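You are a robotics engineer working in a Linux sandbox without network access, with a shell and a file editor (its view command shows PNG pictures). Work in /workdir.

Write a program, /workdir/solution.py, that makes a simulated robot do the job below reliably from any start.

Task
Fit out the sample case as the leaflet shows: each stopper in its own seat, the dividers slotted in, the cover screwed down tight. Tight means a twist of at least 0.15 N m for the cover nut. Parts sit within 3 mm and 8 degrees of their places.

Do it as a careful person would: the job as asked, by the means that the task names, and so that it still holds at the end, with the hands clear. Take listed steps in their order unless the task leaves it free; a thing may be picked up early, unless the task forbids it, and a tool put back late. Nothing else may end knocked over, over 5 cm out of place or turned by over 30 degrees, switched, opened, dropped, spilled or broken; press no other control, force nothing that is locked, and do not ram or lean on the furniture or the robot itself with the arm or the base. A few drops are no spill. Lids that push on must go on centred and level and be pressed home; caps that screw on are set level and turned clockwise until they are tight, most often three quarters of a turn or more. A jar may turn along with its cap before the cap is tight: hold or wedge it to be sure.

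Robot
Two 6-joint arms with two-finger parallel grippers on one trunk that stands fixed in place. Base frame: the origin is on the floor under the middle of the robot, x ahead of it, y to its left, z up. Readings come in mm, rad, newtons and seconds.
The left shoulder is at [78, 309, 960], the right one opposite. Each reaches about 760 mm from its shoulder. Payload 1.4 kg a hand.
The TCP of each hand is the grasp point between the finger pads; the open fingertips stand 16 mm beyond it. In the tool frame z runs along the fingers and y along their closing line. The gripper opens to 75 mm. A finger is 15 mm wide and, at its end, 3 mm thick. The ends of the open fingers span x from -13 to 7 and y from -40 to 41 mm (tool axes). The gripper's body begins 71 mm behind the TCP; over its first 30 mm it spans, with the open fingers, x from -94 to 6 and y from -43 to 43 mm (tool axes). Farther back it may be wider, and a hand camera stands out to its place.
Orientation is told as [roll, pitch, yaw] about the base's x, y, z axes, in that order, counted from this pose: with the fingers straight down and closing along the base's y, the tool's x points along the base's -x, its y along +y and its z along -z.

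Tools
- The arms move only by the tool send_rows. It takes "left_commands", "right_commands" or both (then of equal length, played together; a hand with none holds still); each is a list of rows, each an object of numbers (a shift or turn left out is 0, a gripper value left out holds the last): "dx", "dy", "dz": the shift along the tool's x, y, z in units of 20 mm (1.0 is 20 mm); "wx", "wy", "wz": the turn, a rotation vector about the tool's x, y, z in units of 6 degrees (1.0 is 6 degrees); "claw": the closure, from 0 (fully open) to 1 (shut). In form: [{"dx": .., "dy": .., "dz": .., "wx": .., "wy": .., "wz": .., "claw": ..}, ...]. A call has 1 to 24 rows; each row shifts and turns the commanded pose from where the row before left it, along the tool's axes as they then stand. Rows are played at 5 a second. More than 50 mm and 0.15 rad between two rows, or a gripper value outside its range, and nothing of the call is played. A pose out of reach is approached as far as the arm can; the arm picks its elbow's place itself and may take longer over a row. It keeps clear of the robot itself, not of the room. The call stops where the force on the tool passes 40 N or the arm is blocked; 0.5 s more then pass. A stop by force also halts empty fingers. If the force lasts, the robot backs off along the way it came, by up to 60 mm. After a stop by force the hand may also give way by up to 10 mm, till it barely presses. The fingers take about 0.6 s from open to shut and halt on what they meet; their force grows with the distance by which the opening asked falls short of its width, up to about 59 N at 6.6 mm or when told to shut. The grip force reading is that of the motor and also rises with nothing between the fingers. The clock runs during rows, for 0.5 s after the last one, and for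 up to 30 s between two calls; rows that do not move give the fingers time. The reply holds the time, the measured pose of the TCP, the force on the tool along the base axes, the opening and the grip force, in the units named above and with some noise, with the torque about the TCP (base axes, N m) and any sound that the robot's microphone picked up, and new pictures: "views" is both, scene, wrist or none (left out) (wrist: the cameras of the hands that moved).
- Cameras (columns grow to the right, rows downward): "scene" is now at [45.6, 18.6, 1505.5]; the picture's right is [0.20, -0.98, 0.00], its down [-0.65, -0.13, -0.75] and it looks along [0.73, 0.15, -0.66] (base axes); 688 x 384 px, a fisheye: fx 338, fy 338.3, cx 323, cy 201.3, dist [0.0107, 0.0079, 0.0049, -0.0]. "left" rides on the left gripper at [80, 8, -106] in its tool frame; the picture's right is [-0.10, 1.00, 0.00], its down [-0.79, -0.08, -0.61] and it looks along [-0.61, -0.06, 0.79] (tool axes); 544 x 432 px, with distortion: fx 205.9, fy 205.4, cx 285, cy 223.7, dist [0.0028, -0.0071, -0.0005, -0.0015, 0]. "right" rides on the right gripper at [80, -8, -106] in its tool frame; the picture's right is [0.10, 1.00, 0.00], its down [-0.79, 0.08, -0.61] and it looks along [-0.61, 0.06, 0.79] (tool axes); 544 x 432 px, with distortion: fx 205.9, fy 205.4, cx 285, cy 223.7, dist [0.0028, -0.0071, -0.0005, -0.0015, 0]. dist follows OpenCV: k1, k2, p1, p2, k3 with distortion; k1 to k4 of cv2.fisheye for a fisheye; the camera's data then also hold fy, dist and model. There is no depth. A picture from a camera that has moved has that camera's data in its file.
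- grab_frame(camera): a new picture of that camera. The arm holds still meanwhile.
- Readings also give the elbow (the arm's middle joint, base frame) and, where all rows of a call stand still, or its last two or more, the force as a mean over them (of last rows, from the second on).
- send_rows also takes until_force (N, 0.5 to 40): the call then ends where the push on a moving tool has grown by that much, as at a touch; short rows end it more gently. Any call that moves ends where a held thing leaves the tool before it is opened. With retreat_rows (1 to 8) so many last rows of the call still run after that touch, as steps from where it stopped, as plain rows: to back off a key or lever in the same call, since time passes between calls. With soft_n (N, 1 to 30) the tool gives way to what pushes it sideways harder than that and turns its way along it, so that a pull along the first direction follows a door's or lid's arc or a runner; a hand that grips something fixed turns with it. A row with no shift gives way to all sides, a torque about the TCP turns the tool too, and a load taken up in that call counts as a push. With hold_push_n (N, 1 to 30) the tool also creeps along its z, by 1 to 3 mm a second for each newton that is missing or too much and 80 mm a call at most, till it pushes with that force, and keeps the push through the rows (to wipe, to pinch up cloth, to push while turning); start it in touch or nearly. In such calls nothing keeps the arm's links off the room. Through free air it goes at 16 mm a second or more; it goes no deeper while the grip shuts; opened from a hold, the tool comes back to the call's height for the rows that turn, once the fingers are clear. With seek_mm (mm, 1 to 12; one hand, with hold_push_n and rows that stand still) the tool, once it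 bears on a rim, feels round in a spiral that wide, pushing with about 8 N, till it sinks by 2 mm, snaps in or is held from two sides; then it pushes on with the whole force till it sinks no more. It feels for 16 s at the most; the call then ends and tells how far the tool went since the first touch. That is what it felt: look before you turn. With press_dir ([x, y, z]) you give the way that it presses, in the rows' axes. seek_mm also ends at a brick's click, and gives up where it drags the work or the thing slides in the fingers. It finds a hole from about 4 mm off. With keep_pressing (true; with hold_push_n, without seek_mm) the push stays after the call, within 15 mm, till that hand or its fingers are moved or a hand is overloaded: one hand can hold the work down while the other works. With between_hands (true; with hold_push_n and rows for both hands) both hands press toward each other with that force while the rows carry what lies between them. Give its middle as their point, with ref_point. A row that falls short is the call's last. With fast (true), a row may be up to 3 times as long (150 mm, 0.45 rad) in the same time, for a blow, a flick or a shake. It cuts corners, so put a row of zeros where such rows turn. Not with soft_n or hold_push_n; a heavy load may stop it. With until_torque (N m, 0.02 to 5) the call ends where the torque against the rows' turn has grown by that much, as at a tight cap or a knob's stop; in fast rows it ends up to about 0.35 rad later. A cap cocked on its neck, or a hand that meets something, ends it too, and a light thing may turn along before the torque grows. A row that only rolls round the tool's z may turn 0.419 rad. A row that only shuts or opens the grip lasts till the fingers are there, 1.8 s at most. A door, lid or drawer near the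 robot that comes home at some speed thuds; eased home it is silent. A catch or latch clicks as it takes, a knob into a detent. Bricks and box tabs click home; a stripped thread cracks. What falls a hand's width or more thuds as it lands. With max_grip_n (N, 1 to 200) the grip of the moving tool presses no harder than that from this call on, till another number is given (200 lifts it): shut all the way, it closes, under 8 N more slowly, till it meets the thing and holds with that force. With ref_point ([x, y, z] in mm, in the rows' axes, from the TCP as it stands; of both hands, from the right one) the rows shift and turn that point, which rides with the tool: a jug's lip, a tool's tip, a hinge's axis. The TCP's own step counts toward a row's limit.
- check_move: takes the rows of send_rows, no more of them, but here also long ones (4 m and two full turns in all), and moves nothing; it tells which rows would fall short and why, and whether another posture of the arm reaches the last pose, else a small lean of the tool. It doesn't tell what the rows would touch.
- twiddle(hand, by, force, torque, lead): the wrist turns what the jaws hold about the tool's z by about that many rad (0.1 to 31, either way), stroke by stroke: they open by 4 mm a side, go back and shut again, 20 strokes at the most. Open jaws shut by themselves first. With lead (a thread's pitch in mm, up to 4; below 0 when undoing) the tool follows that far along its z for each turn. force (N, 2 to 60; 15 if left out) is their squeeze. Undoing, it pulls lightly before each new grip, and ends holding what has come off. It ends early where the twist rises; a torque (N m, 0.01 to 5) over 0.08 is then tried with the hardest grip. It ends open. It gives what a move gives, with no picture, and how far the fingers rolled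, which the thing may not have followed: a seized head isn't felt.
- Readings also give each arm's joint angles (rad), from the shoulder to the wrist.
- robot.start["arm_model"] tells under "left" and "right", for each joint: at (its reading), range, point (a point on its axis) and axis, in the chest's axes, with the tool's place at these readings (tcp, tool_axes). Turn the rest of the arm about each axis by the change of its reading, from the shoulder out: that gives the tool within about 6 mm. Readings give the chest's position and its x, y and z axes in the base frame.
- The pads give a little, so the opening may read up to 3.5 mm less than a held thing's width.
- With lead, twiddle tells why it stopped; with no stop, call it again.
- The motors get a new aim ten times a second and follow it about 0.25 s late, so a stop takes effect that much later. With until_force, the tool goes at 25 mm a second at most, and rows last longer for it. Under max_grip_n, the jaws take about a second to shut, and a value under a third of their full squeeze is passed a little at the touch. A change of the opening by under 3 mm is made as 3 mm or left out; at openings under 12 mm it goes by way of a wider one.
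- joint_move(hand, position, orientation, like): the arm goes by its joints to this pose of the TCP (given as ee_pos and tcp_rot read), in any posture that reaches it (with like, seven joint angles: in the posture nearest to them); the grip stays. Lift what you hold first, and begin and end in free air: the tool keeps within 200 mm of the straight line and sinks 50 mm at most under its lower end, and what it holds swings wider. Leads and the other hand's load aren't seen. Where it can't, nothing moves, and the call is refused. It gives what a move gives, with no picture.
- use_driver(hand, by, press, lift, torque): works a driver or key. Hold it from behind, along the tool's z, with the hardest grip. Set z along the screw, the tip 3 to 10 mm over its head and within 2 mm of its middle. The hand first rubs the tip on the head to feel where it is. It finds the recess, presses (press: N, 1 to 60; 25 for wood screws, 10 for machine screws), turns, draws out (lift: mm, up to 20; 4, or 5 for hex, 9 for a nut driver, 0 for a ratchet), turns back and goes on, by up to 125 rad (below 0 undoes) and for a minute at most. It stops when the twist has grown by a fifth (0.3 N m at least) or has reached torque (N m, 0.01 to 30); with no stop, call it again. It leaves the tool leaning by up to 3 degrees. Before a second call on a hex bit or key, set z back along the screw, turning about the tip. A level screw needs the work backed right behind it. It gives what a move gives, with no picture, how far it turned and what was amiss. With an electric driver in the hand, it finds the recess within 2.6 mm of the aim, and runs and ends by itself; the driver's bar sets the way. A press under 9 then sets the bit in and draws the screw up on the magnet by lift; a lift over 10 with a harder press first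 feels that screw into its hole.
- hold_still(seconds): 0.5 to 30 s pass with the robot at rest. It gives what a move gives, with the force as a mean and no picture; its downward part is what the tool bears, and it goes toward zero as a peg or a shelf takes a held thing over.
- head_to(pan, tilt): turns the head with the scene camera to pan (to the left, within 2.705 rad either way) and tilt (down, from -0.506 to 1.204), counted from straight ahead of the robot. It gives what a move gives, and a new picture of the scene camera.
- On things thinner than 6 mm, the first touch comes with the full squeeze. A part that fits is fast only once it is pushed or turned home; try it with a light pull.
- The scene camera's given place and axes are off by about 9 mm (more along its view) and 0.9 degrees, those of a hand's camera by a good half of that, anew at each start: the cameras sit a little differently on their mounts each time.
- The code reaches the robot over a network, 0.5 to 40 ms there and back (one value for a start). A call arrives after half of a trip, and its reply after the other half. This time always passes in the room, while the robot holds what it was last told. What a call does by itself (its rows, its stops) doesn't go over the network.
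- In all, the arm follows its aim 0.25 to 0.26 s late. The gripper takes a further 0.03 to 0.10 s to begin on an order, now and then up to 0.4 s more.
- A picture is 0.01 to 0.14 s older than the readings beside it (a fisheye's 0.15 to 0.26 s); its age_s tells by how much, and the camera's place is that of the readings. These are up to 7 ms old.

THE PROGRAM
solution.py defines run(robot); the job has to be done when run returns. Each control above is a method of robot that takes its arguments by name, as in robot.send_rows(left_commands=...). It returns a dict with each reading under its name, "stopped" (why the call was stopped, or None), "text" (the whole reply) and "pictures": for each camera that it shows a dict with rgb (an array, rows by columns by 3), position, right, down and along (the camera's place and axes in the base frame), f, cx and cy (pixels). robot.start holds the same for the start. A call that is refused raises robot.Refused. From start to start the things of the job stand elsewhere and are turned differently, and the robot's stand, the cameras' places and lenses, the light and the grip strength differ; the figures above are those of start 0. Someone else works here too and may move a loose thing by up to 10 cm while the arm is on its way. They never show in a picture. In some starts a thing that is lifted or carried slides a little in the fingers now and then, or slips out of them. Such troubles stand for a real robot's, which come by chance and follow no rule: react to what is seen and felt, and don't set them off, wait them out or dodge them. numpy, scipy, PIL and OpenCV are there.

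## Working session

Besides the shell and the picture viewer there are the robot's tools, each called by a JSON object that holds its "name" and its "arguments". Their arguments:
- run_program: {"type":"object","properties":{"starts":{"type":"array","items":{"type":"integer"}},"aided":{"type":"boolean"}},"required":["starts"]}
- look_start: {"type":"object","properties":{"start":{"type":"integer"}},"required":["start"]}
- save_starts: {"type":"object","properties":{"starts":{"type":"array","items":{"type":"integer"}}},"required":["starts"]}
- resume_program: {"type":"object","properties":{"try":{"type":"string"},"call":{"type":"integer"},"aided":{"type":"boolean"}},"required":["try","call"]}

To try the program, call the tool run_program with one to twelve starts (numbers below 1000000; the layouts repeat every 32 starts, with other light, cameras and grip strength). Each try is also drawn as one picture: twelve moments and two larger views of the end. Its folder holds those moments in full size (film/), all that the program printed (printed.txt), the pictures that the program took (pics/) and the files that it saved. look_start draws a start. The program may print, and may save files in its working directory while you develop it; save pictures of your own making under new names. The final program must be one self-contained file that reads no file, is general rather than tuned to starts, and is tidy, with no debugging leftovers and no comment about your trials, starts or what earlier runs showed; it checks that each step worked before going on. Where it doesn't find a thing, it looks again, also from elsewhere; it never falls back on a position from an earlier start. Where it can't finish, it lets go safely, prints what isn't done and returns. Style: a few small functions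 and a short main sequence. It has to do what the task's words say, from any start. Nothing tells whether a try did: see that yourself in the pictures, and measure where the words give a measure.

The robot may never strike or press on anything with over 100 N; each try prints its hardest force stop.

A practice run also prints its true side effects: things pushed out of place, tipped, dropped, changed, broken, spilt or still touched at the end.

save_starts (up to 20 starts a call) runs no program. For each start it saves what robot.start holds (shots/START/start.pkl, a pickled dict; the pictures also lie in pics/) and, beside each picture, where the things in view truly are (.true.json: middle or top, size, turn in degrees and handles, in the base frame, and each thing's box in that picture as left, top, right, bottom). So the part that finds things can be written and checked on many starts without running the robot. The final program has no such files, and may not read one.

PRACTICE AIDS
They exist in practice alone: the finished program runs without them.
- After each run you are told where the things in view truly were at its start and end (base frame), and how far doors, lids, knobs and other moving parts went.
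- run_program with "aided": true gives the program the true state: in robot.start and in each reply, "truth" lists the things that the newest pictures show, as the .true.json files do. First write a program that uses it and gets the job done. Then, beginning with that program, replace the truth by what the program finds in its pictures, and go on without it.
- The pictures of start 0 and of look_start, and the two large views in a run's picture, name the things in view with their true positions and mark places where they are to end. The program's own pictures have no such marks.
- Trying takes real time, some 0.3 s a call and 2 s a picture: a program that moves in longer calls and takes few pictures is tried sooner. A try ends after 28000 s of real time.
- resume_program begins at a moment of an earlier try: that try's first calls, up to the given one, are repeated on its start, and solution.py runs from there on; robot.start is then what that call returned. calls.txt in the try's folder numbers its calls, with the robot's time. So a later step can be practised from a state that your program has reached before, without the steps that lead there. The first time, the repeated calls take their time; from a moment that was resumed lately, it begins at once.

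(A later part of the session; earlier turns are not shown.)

View /workdir/runs/073_start808/film.png

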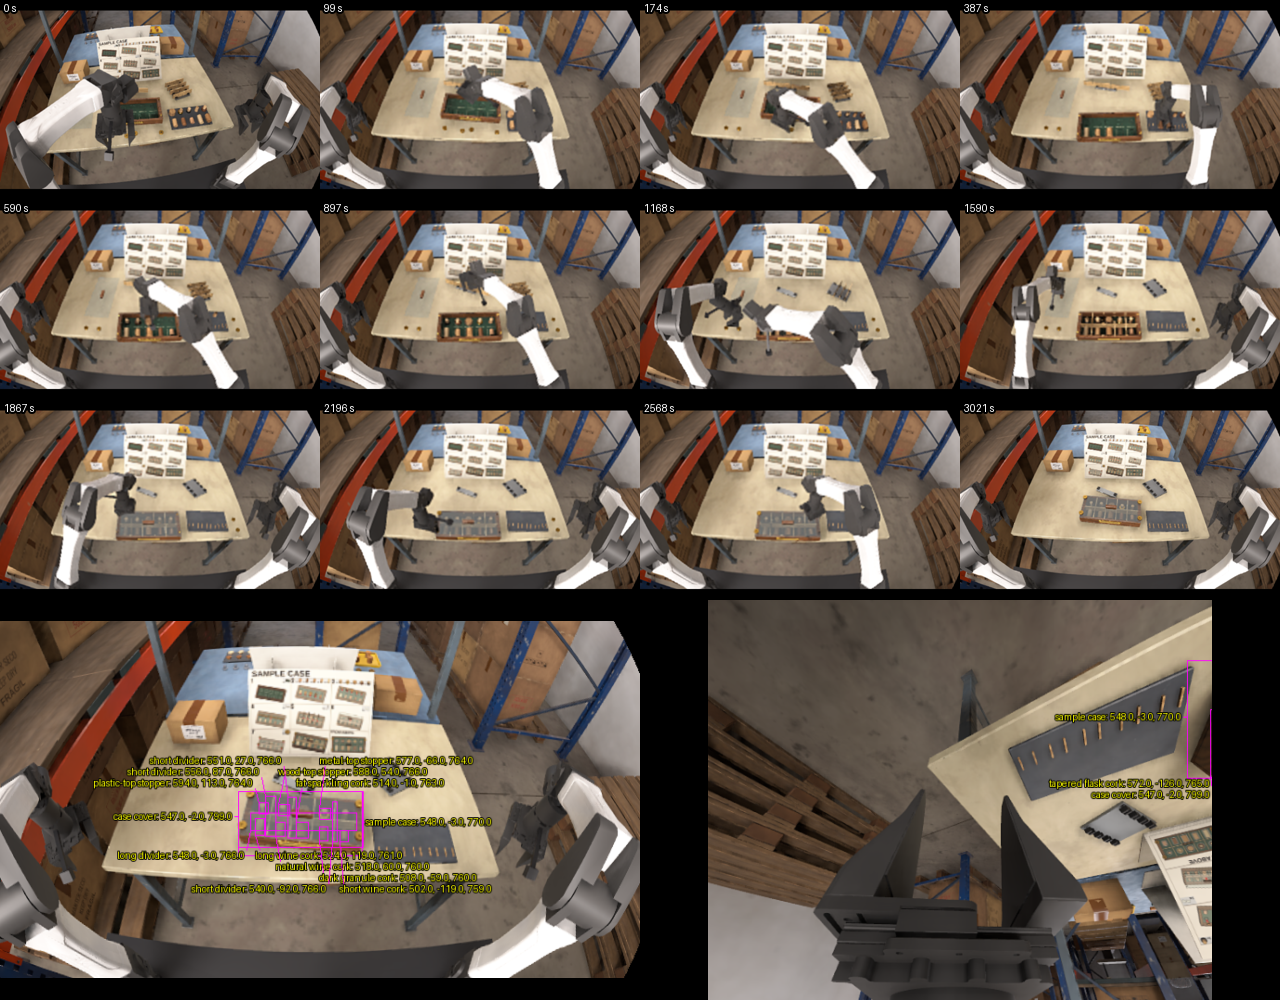

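```bash
cd /workdir && sed -n 100,103p runs/073_start808/calls.txt | cut -c1-260; grep -n -i "stop" runs/073_start808/calls.txt | cut -c1-260 | head; cat dev/p.py; cat dev/post.py; ls runs/073_start808/pics | wc -l; ls runs/073_start808/pics | head -5
```

```text
100 149.4 s send_rows
101 149.5 s grab_frame
102 151.6 s joint_move
103 156.3 s send_rows
import sys,cv2,numpy as np,glob
# p.py run cols scale [box] names...   (pics of a run; a-b:side:step ranges)
run,cols,sc=sys.argv[1],int(sys.argv[2]),float(sys.argv[3]); a=sys.argv[4:]; box=None
run=sorted(glob.glob('/workdir/runs/'+run+'*'))[0]
if ',' in a[0]: box=[int(x) for x in a[0].split(',')]; a=a[1:]
allp=sorted(glob.glob(run+'/pics/*.png'),key=lambda p:int(p.split('/')[-1].split('_')[0]))
num=lambda p:int(p.split('/')[-1].split('_')[0])
files=[]
for n in a:
    if ':' in n:
        r,side,*st=n.split(':'); lo,hi=map(int,r.split('-'))
        files+=[p for p in allp if lo<=num(p)<=hi and side in p.split('/')[-1]][::int(st[0]) if st else 1]
    else: files+=[p for p in allp if num(p)==int(n)]
ims=[]
for p in files:
    im=cv2.imread(p)
    if box: im=im[box[1]:box[3],box[0]:box[2]]
    im=cv2.resize(im,None,fx=sc,fy=sc,interpolation=cv2.INTER_AREA if sc<1 else cv2.INTER_CUBIC); cv2.putText(im,p.split('/')[-1][:-4],(3,14),0,0.5,(0,255,255),1); ims.append(im)
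H=max(i.shape[0] for i in ims);W=max(i.shape[1] for i in ims)
ims=[cv2.copyMakeBorder(i,0,H-i.shape[0],0,W-i.shape[1],0) for i in ims]
while len(ims)%cols: ims.append(ims[0]*0)
cv2.imwrite('/workdir/tmp/a.png',np.vstack([np.hstack(ims[i:i+cols]) for i in range(0,len(ims),cols)])); print(len(files))
import sys,glob,json,os
_argv=sys.argv; os.chdir('/workdir/tmp')
__name__='x'; exec(''.join(open(f).read() for f in sorted(glob.glob('/workdir/src/*.py'))+['/workdir/dev/hooks.py']))
run_=glob.glob('/workdir/runs/'+_argv[1])[0]
num=lambda p:int(p.split('/')[-1].split('_')[0])
class R: start=pickle.load(open('/workdir/shots/168/start.pkl','rb'))
Arm.sync=lambda a:None
a=Arm(R(),_argv[2])
for p in sorted(glob.glob(run_+'/pics/*%s.json'%a.side),key=num):
    if int(_argv[3])<=num(p)<=int(_argv[4]):
        d=json.load(open(p)); T=frame(d['position'],turn(angle(np.transpose([d[k] for k in ("right","down","along")]))))@inv(a.eye)
        q=a.ik(T); print(num(p),T[:3,3].round(),'lean %.0f'%np.degrees(np.arccos(-T[2,2])),q,'slack %.2f'%a.slack(q),'low %.0f'%(put(T,hand_points(4))[-84:,2].min()-TABLE))
810
000_left.json
000_left.png
000_right.json
000_right.png
000_scene.json
```

```bash
cd /workdir && cat runs/073_start808/pics/200_*.json | cut -c1-700; echo; ls runs/073_start808/pics/*.png | xargs -n1 basename | sort -n | awk -F'[_.]' '{if($2!=p){printf "%s:%s ",$1,substr($2,1,1)};p=$2}'; echo; python - <<'EOF'
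import re
L=[l.split() for l in open('/workdir/runs/073_start808/calls.txt')]
n=0
for l in L:
    if l[3] in('grab_frame','head_to'): n+=1
    if l[3]=='hold_still': print(l[0],l[1],n,end=' | ')
EOF
```

```text
{"position": [336.8, -385.7, 851.4], "right": [-0.0553, 0.9947, -0.0873], "down": [0.4707, 0.1031, 0.8762], "along": [0.8805, 0.0073, -0.4739], "f": 205.9, "cx": 285.0, "cy": 223.7, "fy": 205.4, "dist": [0.0028, -0.0071, -0.0005, -0.0015, 0], "model": "radial", "age_s": 0.053}

000:l 000:r 000:s 014:l 049:r 080:s 086:l 104:s 108:l 131:s 135:r 157:s 161:r 180:s 184:l 198:r 662:l 671:s 675:l 688:r 786:l 791:r 798:l 800:r 801:l 811:r 850:s 854:r 875:l 880:r 898:l 903:r 919:l 923:r 947:l 949:r 950:l 959:r 976:l 978:r 985:l 987:r 988:l 997:r 1019:l 1024:r 1035:l 1038:r 1039:l 1048:r 1068:l 1074:r 1083:l 1085:r 1086:l 1096:r 1156:s 1160:l 1173:r 1185:s 1189:l 1203:r 1227:l 1246:r 1303:l 1488:s 1494:l 1694:r 2025:l 
616 798.9 157 | 618 800.9 157 | 790 1044.0 197 | 792 1045.7 197 | 1089 1450.3 272 | 1091 1452.1 272 | 1118 1500.5 278 | 1120 1502.2 278 | 1417 1973.4 320 | 1419 1975.3 320 | 1970 3013.3 402 | 1972 3015.1 402 | 
```

```bash
cd /workdir && export OMP_NUM_THREADS=1; sed -n 600,622p runs/073_start808/calls.txt | tr '\n' ';'; echo; python dev/post.py 073_start808 left 655 690; python dev/post.py 073_start808 right 655 790; python dev/p.py 073_start808 3 0.8 660-690:_
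```

```text
600 770.6 s send_rows;601 771.3 s joint_move;602 772.9 s send_rows;603 772.9 s grab_frame;604 773.6 s joint_move;605 779.0 s send_rows;606 779.7 s send_rows;607 779.7 s grab_frame;608 781.1 s joint_move;609 785.7 s send_rows;610 786.4 s joint_move;611 790.4 s send_rows;612 795.7 s send_rows;613 795.7 s grab_frame;614 797.2 s send_rows;615 797.9 s joint_move;616 798.9 s hold_still;617 799.9 s send_rows;618 800.9 s hold_still;619 801.6 s send_rows;620 802.3 s joint_move;621 806.3 s send_rows;622 806.3 s grab_frame;
662 [491.  62. 818.] lean 6 [0.5  1.13 0.73 1.18 1.57 0.03] slack 0.28 low 163
675 [467.  40. 860.] lean 7 [0.48 0.8  1.19 1.04 1.56 1.47] slack 0.46 low 212
678 [453.  81. 850.] lean 5 [0.5  0.87 1.08 1.09 1.56 0.04] slack 0.41 low 196
681 [489.  95. 848.] lean 5 [ 0.53  0.83  1.18  1.05  1.56 -1.42] slack 0.45 low 200
656 [478.  86. 835.] lean 18 [0.68 1.14 0.67 1.02 1.59 1.14] slack 0.22 low 164
688 [480.  27. 841.] lean 11 [0.59 1.05 0.79 1.1  1.6  1.14] slack 0.34 low 180
692 [475.  31. 848.] lean 11 [ 0.76  1.05  0.77  1.12  1.6  -1.12] slack 0.32 low 191
696 [485. -36. 836.] lean 10 [ 0.65  0.92  1.07  0.98  1.61 -1.12] slack 0.52 low 182
700 [484. -42. 830.] lean 9 [0.48 0.91 1.1  0.98 1.6  1.13] slack 0.52 low 172
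704 [ 488. -105.  833.] lean 10 [0.35 0.78 1.33 0.87 1.6  1.13] slack 0.63 low 174
707 [485. -95. 835.] lean 10 [ 0.54  0.79  1.31  0.88  1.6  -1.11] slack 0.62 low 180
711 [671.  -3. 851.] lean 52 [ 0.46  1.2   0.69  0.34  1.59 -0.  ] slack 0.24 low 90
715 [732. -89. 822.] lean 51 [ 0.29  1.4   0.44  0.44  1.26 -1.15] slack -0.01 low 75
719 [742. -89. 825.] lean 54 [ 0.29  1.33  0.63  0.26  1.3  -1.31] slack 0.18 low 84
728 [677.  10. 858.] lean 56 [0.47 1.19 0.73 0.24 1.59 0.  ] slack 0.28 low 87
732 [691. -79. 828.] lean 47 [ 0.29  1.28  0.58  0.51  1.22 -0.73] slack 0.13 low 76
736 [699. -78. 825.] lean 50 [ 0.28  1.31  0.55  0.48  1.19 -0.73] slack 0.10 low 68
744 [661.  25. 852.] lean 54 [ 0.5   1.19  0.74  0.27  1.59 -0.  ] slack 0.29 low 86
748 [676. -68. 829.] lean 43 [ 0.34  1.28  0.54  0.6   1.36 -0.62] slack 0.09 low 88
752 [684. -68. 829.] lean 46 [ 0.33  1.26  0.6   0.51  1.34 -0.61] slack 0.15 low 82
760 [658.  29. 853.] lean 54 [ 0.51  1.18  0.75  0.27  1.59 -0.  ] slack 0.30 low 87
764 [668. -73. 829.] lean 46 [ 0.29  1.21  0.69  0.51  1.18 -0.56] slack 0.24 low 79
767 [679. -71. 814.] lean 47 [ 0.29  1.28  0.62  0.49  1.18 -0.58] slack 0.17 low 61
773 [678. -71. 801.] lean 47 [ 0.29  1.33  0.57  0.51  1.16 -0.58] slack 0.12 low 50
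780 [ 454. -106.  851.] lean 43 [ 0.29  0.52  1.77  0.54  0.88 -1.24] slack 0.78 low 110
785 [ 448. -106.  846.] lean 42 [ 0.3   0.52  1.79  0.53  0.89 -1.24] slack 0.78 low 107
6
```

View /workdir/tmp/a.png

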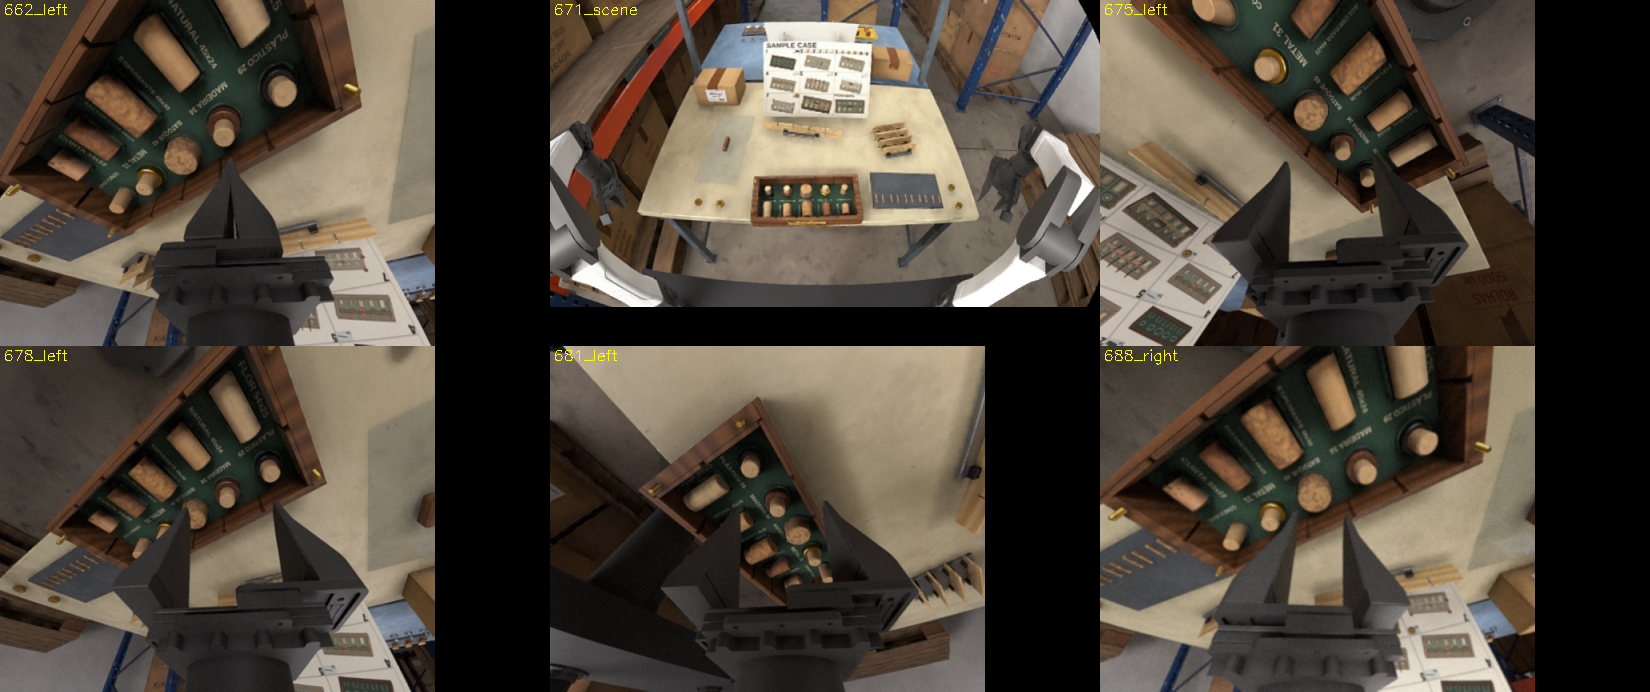

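```bash
cd /workdir && for r in 06[0-9] 07[0-9]; do for d in runs/${r}_*; do echo "$d $(stat -c %y $d/solution.py | cut -c9-16) $(stat -c %y $d/pics/000_left.png 2>/dev/null| cut -c9-16) $(stat -c %y $d/film.png | cut -c9-16) $(wc -l < $d/calls.txt)"; done; done 2>&1 | tail -50; ls -d runs/072* ; cat dev/replay.py | head -60
```

```text
runs/060_start11 04 04:26 01 00:00 01 00:00 1008
runs/060_start29 04 04:26 01 00:00 01 00:00 953
runs/060_start39 04 04:26 01 00:00 01 00:00 946
runs/060_start57 04 04:26 01 00:00 01 00:00 810
runs/061_start11 04 04:53 01 00:00 01 00:00 642
runs/061_start29 04 04:53 01 00:00 01 00:00 744
runs/061_start39 04 04:53 01 00:00 01 00:00 558
runs/062_start11 04 05:14 01 00:00 01 00:00 1175
runs/062_start29 04 05:14 01 00:00 01 00:00 648
runs/062_start30 04 05:15 01 00:00 01 00:00 540
runs/062_start33 04 05:14 01 00:00 01 00:00 616
runs/062_start39 04 05:15 01 00:00 01 00:00 1150
runs/062_start57 04 05:14 01 00:00 01 00:00 966
runs/063_start11 04 05:43 01 00:00 01 00:00 508
runs/063_start29 04 05:43 01 00:00 01 00:00 699
runs/063_start33 04 05:43 01 00:00 01 00:00 442
runs/063_start37 04 05:43 01 00:00 01 00:00 562
runs/063_start39 04 05:43 01 00:00 01 00:00 466
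runs/063_start57 04 05:43 01 00:00 01 00:00 530
runs/064_start102 04 06:03 01 00:00 01 00:00 1720
runs/064_start135 04 06:03 01 00:00 01 00:00 1881
runs/064_start168 04 06:03 01 00:00 01 00:00 2377
runs/064_start201 04 06:03 01 00:00 01 00:00 2340
runs/064_start234 04 06:03 01 00:00 01 00:00 2095
runs/064_start267 04 06:03 01 00:00 01 00:00 1859
runs/064_start300 04 06:03 01 00:00 01 00:00 1898
runs/064_start333 04 06:03 01 00:00 01 00:00 1759
runs/064_start366 04 06:03 01 00:00 01 00:00 1723
runs/064_start399 04 06:03 01 00:00 01 00:00 1918
runs/064_start432 04 06:03 01 00:00 01 00:00 1787
runs/064_start465 04 06:03 01 00:00 01 00:00 1905
runs/066_start168 04 08:08  01 00:00 1035
runs/067_start168 04 08:35  01 00:00 1169
runs/068_start168 04 08:52  01 00:00 1193
runs/069_start168 04 09:16  01 00:00 995
runs/070_start168 04 09:20  01 00:00 1075
runs/071_start168 04 09:30  01 00:00 985
runs/073_start498 04 09:37 01 00:00 01 00:00 1888
runs/073_start531 04 09:37 01 00:00 01 00:00 1920
runs/073_start808 04 09:37 01 00:00 01 00:00 1975
runs/073_start841 04 09:37 01 00:00 01 00:00 2041
# builds a checkpoint from the pictures of a final-build run: replay.py RUN START
import sys,glob,json,os
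_argv=sys.argv; os.chdir('/workdir/tmp')
__name__='x'; exec(''.join(open(f).read() for f in sorted(glob.glob('/workdir/src/*.py'))+['/workdir/dev/hooks.py']))
SAVE[0]=False
run_=glob.glob('/workdir/runs/'+_argv[1])[0]
num=lambda p:int(p.split('/')[-1].split('_')[0])
P=sorted(glob.glob(run_+'/pics/*.png'),key=num)[4:]
def pic(p):
    d=json.load(open(p[:-4]+'.json')); d['rgb']=cv2.imread(p)[:,:,::-1].copy(); return d
class R:
    start=pickle.load(open('/workdir/shots/%s/start.pkl'%_argv[2],'rb')); Refused=KeyError; n=0; t=0
    def head_to(s,**k): pass
    def grab_frame(s,camera):
        p=P.pop(0); assert camera in p,(camera,p); return dict(pictures={camera:pic(p)})
Arm.sync=lambda a:None
b=Bench(R()); EYE={a.side:a.eye for a in b.arms}
def place(a,T,w=None):
    a.read({a.side+'_ee_pos':T[:3,3],a.side+'_tcp_rot':Rotation.from_matrix(T[:3,:3]@DOWN).as_euler('xyz'),a.side+'_grip_width':w or a.opening,'t':0})
def travel(a,*x,**k): a.drift=np.eye(4); place(a,View(pic(P[0])).pose@inv(EYE[a.side]))
Arm.travel=travel
Arm.jaws=lambda a,w,*x:place(a,a.reading,w)
def rest(a,*x,**k): a.drift=np.eye(4); place(a,a.facing(np.array([300,-480*a.sign,950]),10))
Arm.rest=rest
b.survey()
print([a.offsets*1000 for a in b.arms],b.case.place,b.case.yaw)
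b.working_place=flat(435,0,TABLE); b.short_rack.home=b.short_rack.pose; b.long_rack.home=b.long_rack.pose
save(b,run_+'/survey')
grabs=[int(l.split()[0]) for l in open(run_+'/calls.txt') if 'grab_frame' in l]
A=sorted(glob.glob(run_+'/pics/*.png'),key=num)[4:]
print({num(p):c for p,c in zip(A,grabs) if str(num(p)) in _argv[3:]})ls: cannot access 'runs/072*': No such file or directory
```

```bash
cd /workdir && export OMP_NUM_THREADS=1; cat > dev/tr.py <<'EOF'
import sys,glob
r=glob.glob('/workdir/runs/'+sys.argv[1])[0]
num=lambda p:int(p.split('/')[-1].split('_')[0])
A=sorted(glob.glob(r+'/pics/*.png'),key=num)[4:]
n=0;out=[]
for l in map(str.split,open(r+'/calls.txt')):
    if l[3]=='grab_frame': n+=1
    if l[3]=='hold_still': out.append('call %s t %s after pic %s'%(l[0],l[1],A[n-1].split('/')[-1]))
print('\n'.join(out[::2]))
EOF
for s in 841 498 531 808; do echo $s; python dev/tr.py 073_start$s; done
```

```text
841
call 874 t 1144.1 after pic 927_right.png
call 891 t 1171.2 after pic 944_right.png
call 2036 t 3085.5 after pic 2108_left.png
498
call 759 t 990.3 after pic 807_right.png
call 773 t 1010.8 after pic 823_right.png
call 1883 t 2868.7 after pic 1954_left.png
531
call 103 t 154.8 after pic 119_left.png
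call 135 t 201.3 after pic 156_left.png
call 715 t 957.0 after pic 765_right.png
call 1523 t 2208.6 after pic 1585_right.png
call 1915 t 2922.2 after pic 1984_left.png
808
call 616 t 798.9 after pic 662_left.png
call 790 t 1044.0 after pic 842_right.png
call 1089 t 1450.3 after pic 1148_right.png
call 1118 t 1500.5 after pic 1177_right.png
call 1417 t 1973.4 after pic 1461_left.png
call 1970 t 3013.3 after pic 2041_left.png
```

```bash
cd /workdir && export OMP_NUM_THREADS=1; python dev/post.py 073_start498 right 790 860; python dev/p.py 073_start498 4 0.72 795-860:right
```

```text
793 [ 411. -114.  817.] lean 42 [ 0.3   0.47  2.    0.36  0.9  -1.1 ] slack 0.83 low 80
796 [ 412. -115.  785.] lean 43 [ 0.29  0.56  2.02  0.25  0.87 -1.11] slack 0.80 low 45
807 [ 661. -289.  811.] lean 46 [0.15 1.27 0.59 0.87 2.27 1.06] slack 0.14 low 64
823 [ 662. -288.  814.] lean 45 [0.15 1.27 0.58 0.87 2.26 1.08] slack 0.13 low 67
837 [ 655. -287.  815.] lean 45 [0.15 1.26 0.59 0.91 2.27 1.11] slack 0.14 low 70
841 [ 660. -291.  814.] lean 45 [0.14 1.29 0.53 0.92 2.27 1.11] slack 0.08 low 68
845 [ 654. -297.  788.] lean 46 [0.15 1.36 0.5  0.94 2.31 1.11] slack 0.05 low 41
851 [ 670. -353.  830.] lean 51 [-0.04  0.91  1.33  0.03  1.84  0.3 ] slack 0.88 low 69
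855 [ 707. -252.  820.] lean 46 [0.13 1.2  0.75 0.45 1.9  0.46] slack 0.30 low 71
857 [ 707. -254.  796.] lean 46 [0.13 1.24 0.77 0.4  1.92 0.48] slack 0.32 low 48
9
```

View /workdir/tmp/a.png

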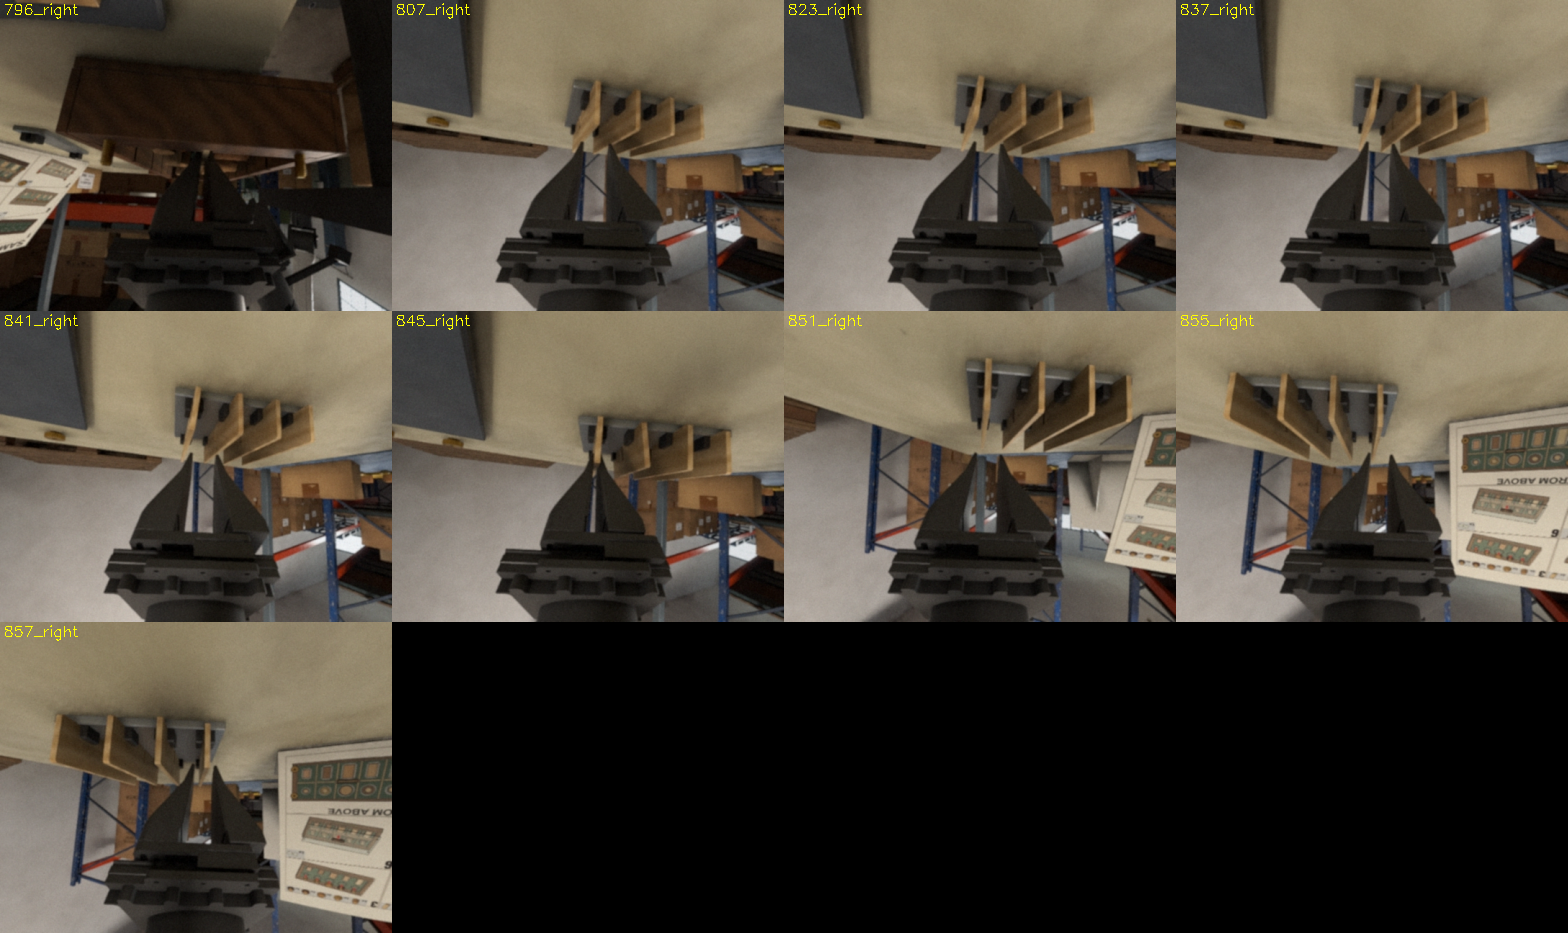

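```bash
cd /workdir && export OMP_NUM_THREADS=1; cat dev/hooks.py | head -30; grep -h "turned" runs/0[4-7]*/log* runs/0[4-7]*/printed.txt 2>/dev/null | grep -o " turned [^a-z]*" | cut -c1-70 | tail -40; sed -n 750,776p runs/073_start498/calls.txt | tr '\n' ';'
```

```text
# ---- dev only
import pickle, time, os, re
_T0 = time.time()
np.set_printoptions(suppress=True, precision=2, linewidth=200)
_LOG = open("log.txt", "w"); _N = [0]; SAVE = [True]
def log(*a):
    print(*[("%.2f" % x if isinstance(x, (float, np.floating)) else x) for x in a], file=_LOG, flush=True)
def show(view, things, wanted, match):
    _N[0] += 1
    log("  [%03d] fit" % _N[0], ",".join(t.name[:10] for t in wanted[:1]), "%.2f" % match, "n=%d" % sum(t.seen for t in wanted))
    if SAVE[0]:
        k = 2
        im = cv2.resize((255 * (view.rgb[:, :, ::-1] / 255) ** 0.8).astype(np.uint8), None, fx=k, fy=k, interpolation=cv2.INTER_CUBIC)
        try:
            for u in view.pixels(view.outlines(things, wanted, 4.0)[0]):
                cv2.circle(im, tuple(np.int32((u + .5) * k * 16 - 8)), 14, (255, 255, 0), -1, cv2.LINE_AA, 4)
        except Exception as e: pass
        cv2.imwrite("f%03d.jpg" % _N[0], im if view.parts[0].data["model"] == "fisheye" else im[::-1, ::-1], [1, 88])
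def snap(b, arm, wanted): show(arm.view(), b.things + [arm.hand], wanted, 0)
def truth(robot, name, camera="scene"):
    t = robot.grab_frame(camera=camera).get("truth") or []
    return [(np.round(x["centre"], 1), x["yaw"]) for x in t if name in x["name"]]
def extra(r): return [l for l in r['text'].split('\n') if not l.startswith(('left_', 'right_', 'chest', 'head', 't:'))]
TRUTH = {}; CAP = [7200]
class Counted:
    def __init__(self, robot, n=0): self.r, self.n, self.start, self.Refused, self.t = robot, n, robot.start, robot.Refused, 0
    def __getattr__(self, k):
        def f(**a):
 turned 
 turned 
 turned 
 turned 
 turned 
 turned 
 turned 
 turned 
 turned 
 turned 
 turned 
 turned 
 turned 
 turned 
 turned 
 turned 
 turned 
 turned 
 turned 
 turned 
 turned 
 turned 
 turned 
 turned 16 [-0.9 -0.4  8.7]
 turned 16 [-0.9  0.3  6.7]
 turned 16 [-0.7 -0.2 10.3]
 turned 16 [ 1.2 -1.5  8. ]
 turned 16 [ 0.3 -0.5  7.8]
 turned 16 [-3.8 -3.6  6. ]
 turned 16 [-0.5 -0.1 11.4]
 turned 16 [0.  0.7 7.8]
 turned 16 [-0.3  1.1  9.7]
 turned 16 [-0.   0.7  7.7]
 turned 16 [-0.2  0.5  7.1]
 turned 16 [-1.9  0.1  6.8]
 turned 
 turned 
 turned 
 turned 
 turned 
750 975.3 s send_rows;751 976.0 s joint_move;752 981.4 s send_rows;753 982.5 s send_rows;754 982.5 s grab_frame;755 984.1 s send_rows;756 985.3 s send_rows;757 987.2 s send_rows;758 989.2 s send_rows;759 990.3 s hold_still;760 991.0 s send_rows;761 992.0 s hold_still;762 993.3 s send_rows;763 994.1 s joint_move;764 997.8 s send_rows;765 997.8 s grab_frame;766 999.6 s send_rows;767 1000.3 s joint_move;768 1004.1 s send_rows;769 1004.1 s grab_frame;770 1005.8 s send_rows;771 1007.7 s send_rows;772 1009.8 s send_rows;773 1010.8 s hold_still;774 1011.6 s send_rows;775 1012.6 s hold_still;776 1013.9 s send_rows;
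```

```bash
cd /workdir && export OMP_NUM_THREADS=1; python dev/post.py 073_start841 right 900 1010; python dev/p.py 073_start841 4 0.72 905-1000:right; sed -n 868,895p runs/073_start841/calls.txt | tr '\n' ';'; grep -n "def look_again" -A32 src/50_bench.py
```

```text
901 [ 423. -100.  789.] lean 43 [ 0.32  0.57  2.    0.2   0.9  -1.01] slack 0.83 low 49
923 [ 642. -414.  829.] lean 48 [-0.34  1.26  0.55  0.98  0.79 -1.21] slack 0.10 low 75
927 [ 667. -302.  818.] lean 46 [0.12 1.27 0.56 0.89 2.27 1.18] slack 0.11 low 69
940 [ 642. -414.  826.] lean 48 [-0.34  1.26  0.56  0.96  0.79 -1.2 ] slack 0.11 low 72
944 [ 664. -302.  814.] lean 46 [0.12 1.25 0.62 0.86 2.27 1.17] slack 0.17 low 65
957 [ 655. -302.  824.] lean 45 [0.13 1.25 0.57 0.97 2.29 1.29] slack 0.12 low 77
961 [ 666. -303.  818.] lean 47 [0.13 1.25 0.61 0.85 2.29 1.15] slack 0.16 low 67
964 [ 661. -305.  799.] lean 47 [0.13 1.29 0.61 0.85 2.3  1.15] slack 0.16 low 49
970 [ 649. -366.  838.] lean 53 [-0.04  0.83  1.48 -0.03  1.94  0.45] slack 1.03 low 71
974 [ 713. -280.  833.] lean 48 [0.1  1.2  0.72 0.48 1.98 0.62] slack 0.27 low 79
976 [ 717. -277.  813.] lean 48 [0.1  1.25 0.7  0.44 2.   0.63] slack 0.25 low 58
979 [ 717. -273.  803.] lean 47 [0.1  1.26 0.7  0.43 1.97 0.64] slack 0.25 low 50
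986 [378. 124. 853.] lean 44 [1.06 0.77 1.37 0.54 2.21 1.03] slack 0.86 low 109
991 [383. 121. 852.] lean 41 [1.03 0.8  1.3  0.62 2.16 1.06] slack 0.85 low 116
1000 [373. 123. 845.] lean 40 [1.04 0.79 1.33 0.61 2.15 1.07] slack 0.88 low 111
1002 [374. 123. 846.] lean 40 [1.05 0.79 1.32 0.61 2.16 1.06] slack 0.87 low 111
14
868 1133.0 s grab_frame;869 1134.1 s send_rows;870 1134.9 s joint_move;871 1140.2 s send_rows;872 1140.3 s grab_frame;873 1142.1 s send_rows;874 1144.1 s hold_still;875 1145.0 s send_rows;876 1146.1 s hold_still;877 1147.0 s send_rows;878 1147.8 s joint_move;879 1151.5 s send_rows;880 1151.6 s grab_frame;881 1153.3 s send_rows;882 1154.1 s joint_move;883 1158.7 s send_rows;884 1158.7 s grab_frame;885 1159.9 s send_rows;886 1160.7 s joint_move;887 1166.0 s send_rows;888 1166.1 s grab_frame;889 1167.5 s send_rows;890 1169.1 s send_rows;891 1171.2 s hold_still;892 1172.2 s send_rows;893 1173.2 s hold_still;894 1174.2 s send_rows;895 1174.9 s joint_move;193:    def look_again(self, *things):
194-        """Finds things anew that may have been moved or dropped, and what they may have knocked aside."""
195-        scene = self.scene()
196-        for thing in things:
197-            if thing in self.small_things and thing.base not in self.studs or thing in self.parts and not thing.base:
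198-                view = self.find_part(thing, scene)
199-                near = lambda t: 0 < norm(t.place - thing.place) < thing.corners.max() + 50 and t.base not in self.studs
200-                for neighbour in filter(near, self.nuts if self.cover.base else self.small_things):
201-                    if not self.align(view, None, {neighbour: neighbour.doubt(2)}, sway=STEADY, widths=[1], good=FAIR):
202-                        with suppress(Trouble):
203-                            self.find_part(neighbour, scene)
204-            elif not thing.base:
205-                with suppress(Trouble):     # what has fallen may hide it; it is looked at again before it is used
206-                    self.find(thing, thing.place, 130, thing.yaw + np.arange(-45, 46, 5), scene)
207-            log("  again", thing.name, thing.place, thing.yaw)  # DEV
208-
209-    def observe_held(self, arm, thing, view=None):
210-        """Corrects a thing's place in the fingers, where it can slide and tip between the pads."""
211-        across = np.abs(thing.local[1, :3])
212-        slip = spread(1.2 - across, 0.3 + across * min(60 / np.abs(thing.corners).max(), 2))
213-        slip[5] *= not thing.round
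214-        return self.align(view or arm.view(), arm, {thing: slip}, sway=STEADY, widths=(1, 3, 8), good=FAIR)
215-
216-    def observe_across(self, helper, plate):
217-        """Corrects the place of the held cover, or a divider's within its own plane, as the other hand sees it against the case."""
218-        view, slip = helper.view(), spread(1.5, 0.5) if plate is self.cover else spread((0, 1.5, 1.5), (1.2, 0, 0))
219-        self.align(view, helper, {}, self.group(self.case), spread(2, 0.4), good=FAIR)
220-        return self.align(view, helper, {plate: slip}, sway=STEADY, good=FAIR)
221-
222-    def observe(self, arm, thing, mm=2.0, view=None):
223-        """Corrects a thing's place, as this arm sees it now, along with what it rides on. Tells by how much."""
224-        view, before, whole = view or arm.view(), thing.pose, thing.base or thing
225-        if thing.astray:        # it has been seen from three sides, while this picture may show little of it
```

View /workdir/tmp/a.png

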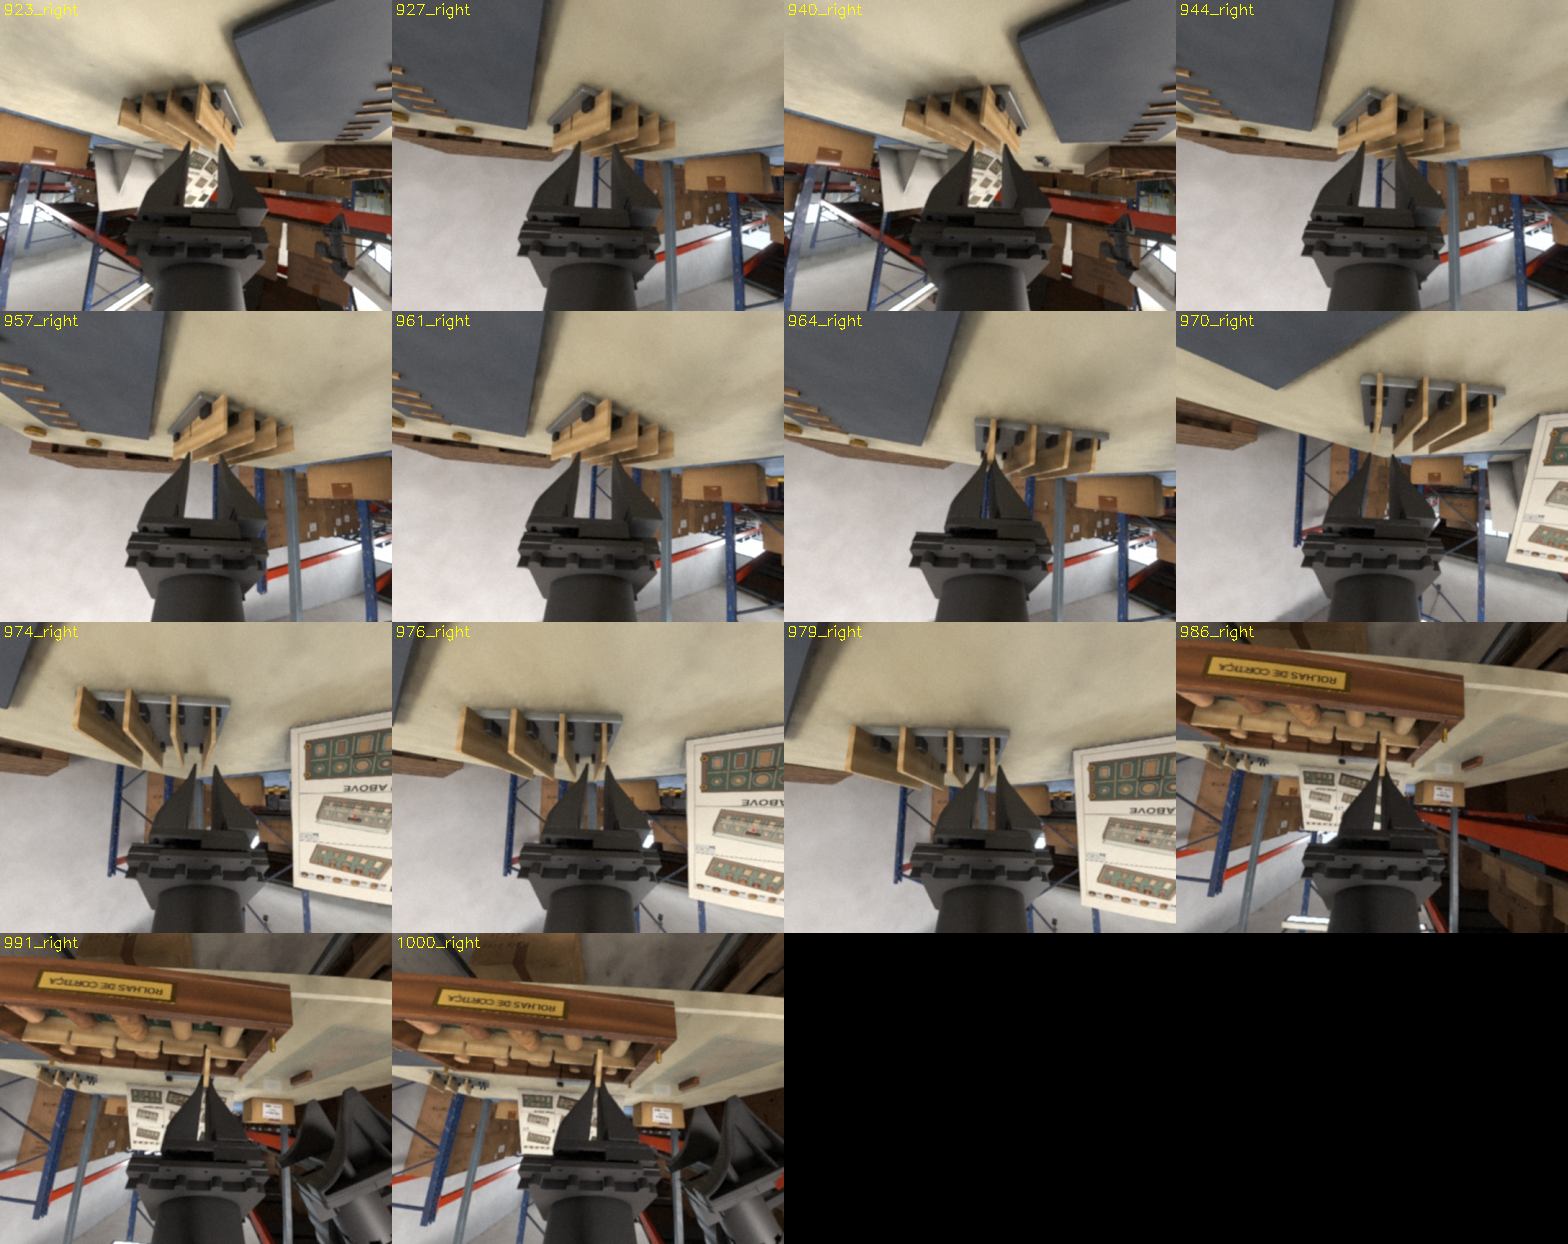

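```bash
cd /workdir && grep -H "^ turned \[" runs/0*/log.txt | sed 's/runs.//; s/.log.txt: turned//' | awk -F']' '{split($1,a," "); split($2,b," "); printf "%s:%s ", a[1], b[2]}'; echo; echo; grep -h -B12 "^ gripped [0-5]\." runs/0[56]*/log.txt | grep "^ gripped" | awk '{printf "%s ", $2}'; echo; grep -n "hold" src/30_models.py
```

```text
029_start0:3.30 032_start0:3.30 034_start0:3.30 036_start0:3.50 036_start0:3.30 040_start1:3.00 040_start1:3.00 040_start6:3.10 040_start6:3.10 040_start7:3.40 040_start7:3.40 043_start39:3.10 043_start39:3.10 043_start39:3.10 043_start51:3.20 043_start51:3.00 043_start51:3.20 043_start51:3.50 043_start51:3.40 043_start51:3.50 043_start58:3.20 043_start58:3.20 043_start58:3.60 043_start58:2.90 043_start59:3.10 043_start59:3.40 044_start13:3.60 044_start39:3.10 044_start59:3.40 049_start27:3.40 049_start28:3.50 049_start29:3.50 049_start57:3.40 053_start30:3.40 053_start31:3.40 053_start32:3.60 053_start33:3.20 053_start34:0.00 053_start34:3.40 053_start35:2.80 053_start36:3.10 053_start37:3.20 

3.00 3.20 3.00 3.00 3.20 3.00 3.20 3.00 3.20 3.00 3.00 3.30 3.30 3.00 3.00 2.90 3.20 3.50 3.20 3.20 3.20 3.00 3.10 3.10 3.10 3.10 3.10 3.10 3.10 3.10 3.10 3.10 3.10 3.20 3.10 3.10 3.00 3.20 3.10 3.10 3.10 0.00 0.00 0.00 0.00 0.00 0.00 0.00 3.20 3.00 3.20 3.20 
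61:    return Thing(name, [body], width=width, hold=width / 2 - 4, axis=np.eye(3)[0],
68:    return Thing(name, bodies, width=top if head else (foot + top) / 2, hold=max(head + 3.5, height - 18), round=True,
97:                 width=4, half=151.5, hold=112, tilts=TILTS, notches=np.array(list(product([0], SLOTS, (23, 28, 33)))))
103:                 width=4, half=71.5, hold=40, tilts=TILTS, notches=np.array(list(product([0], [0], (4, 9, 14)))))
```

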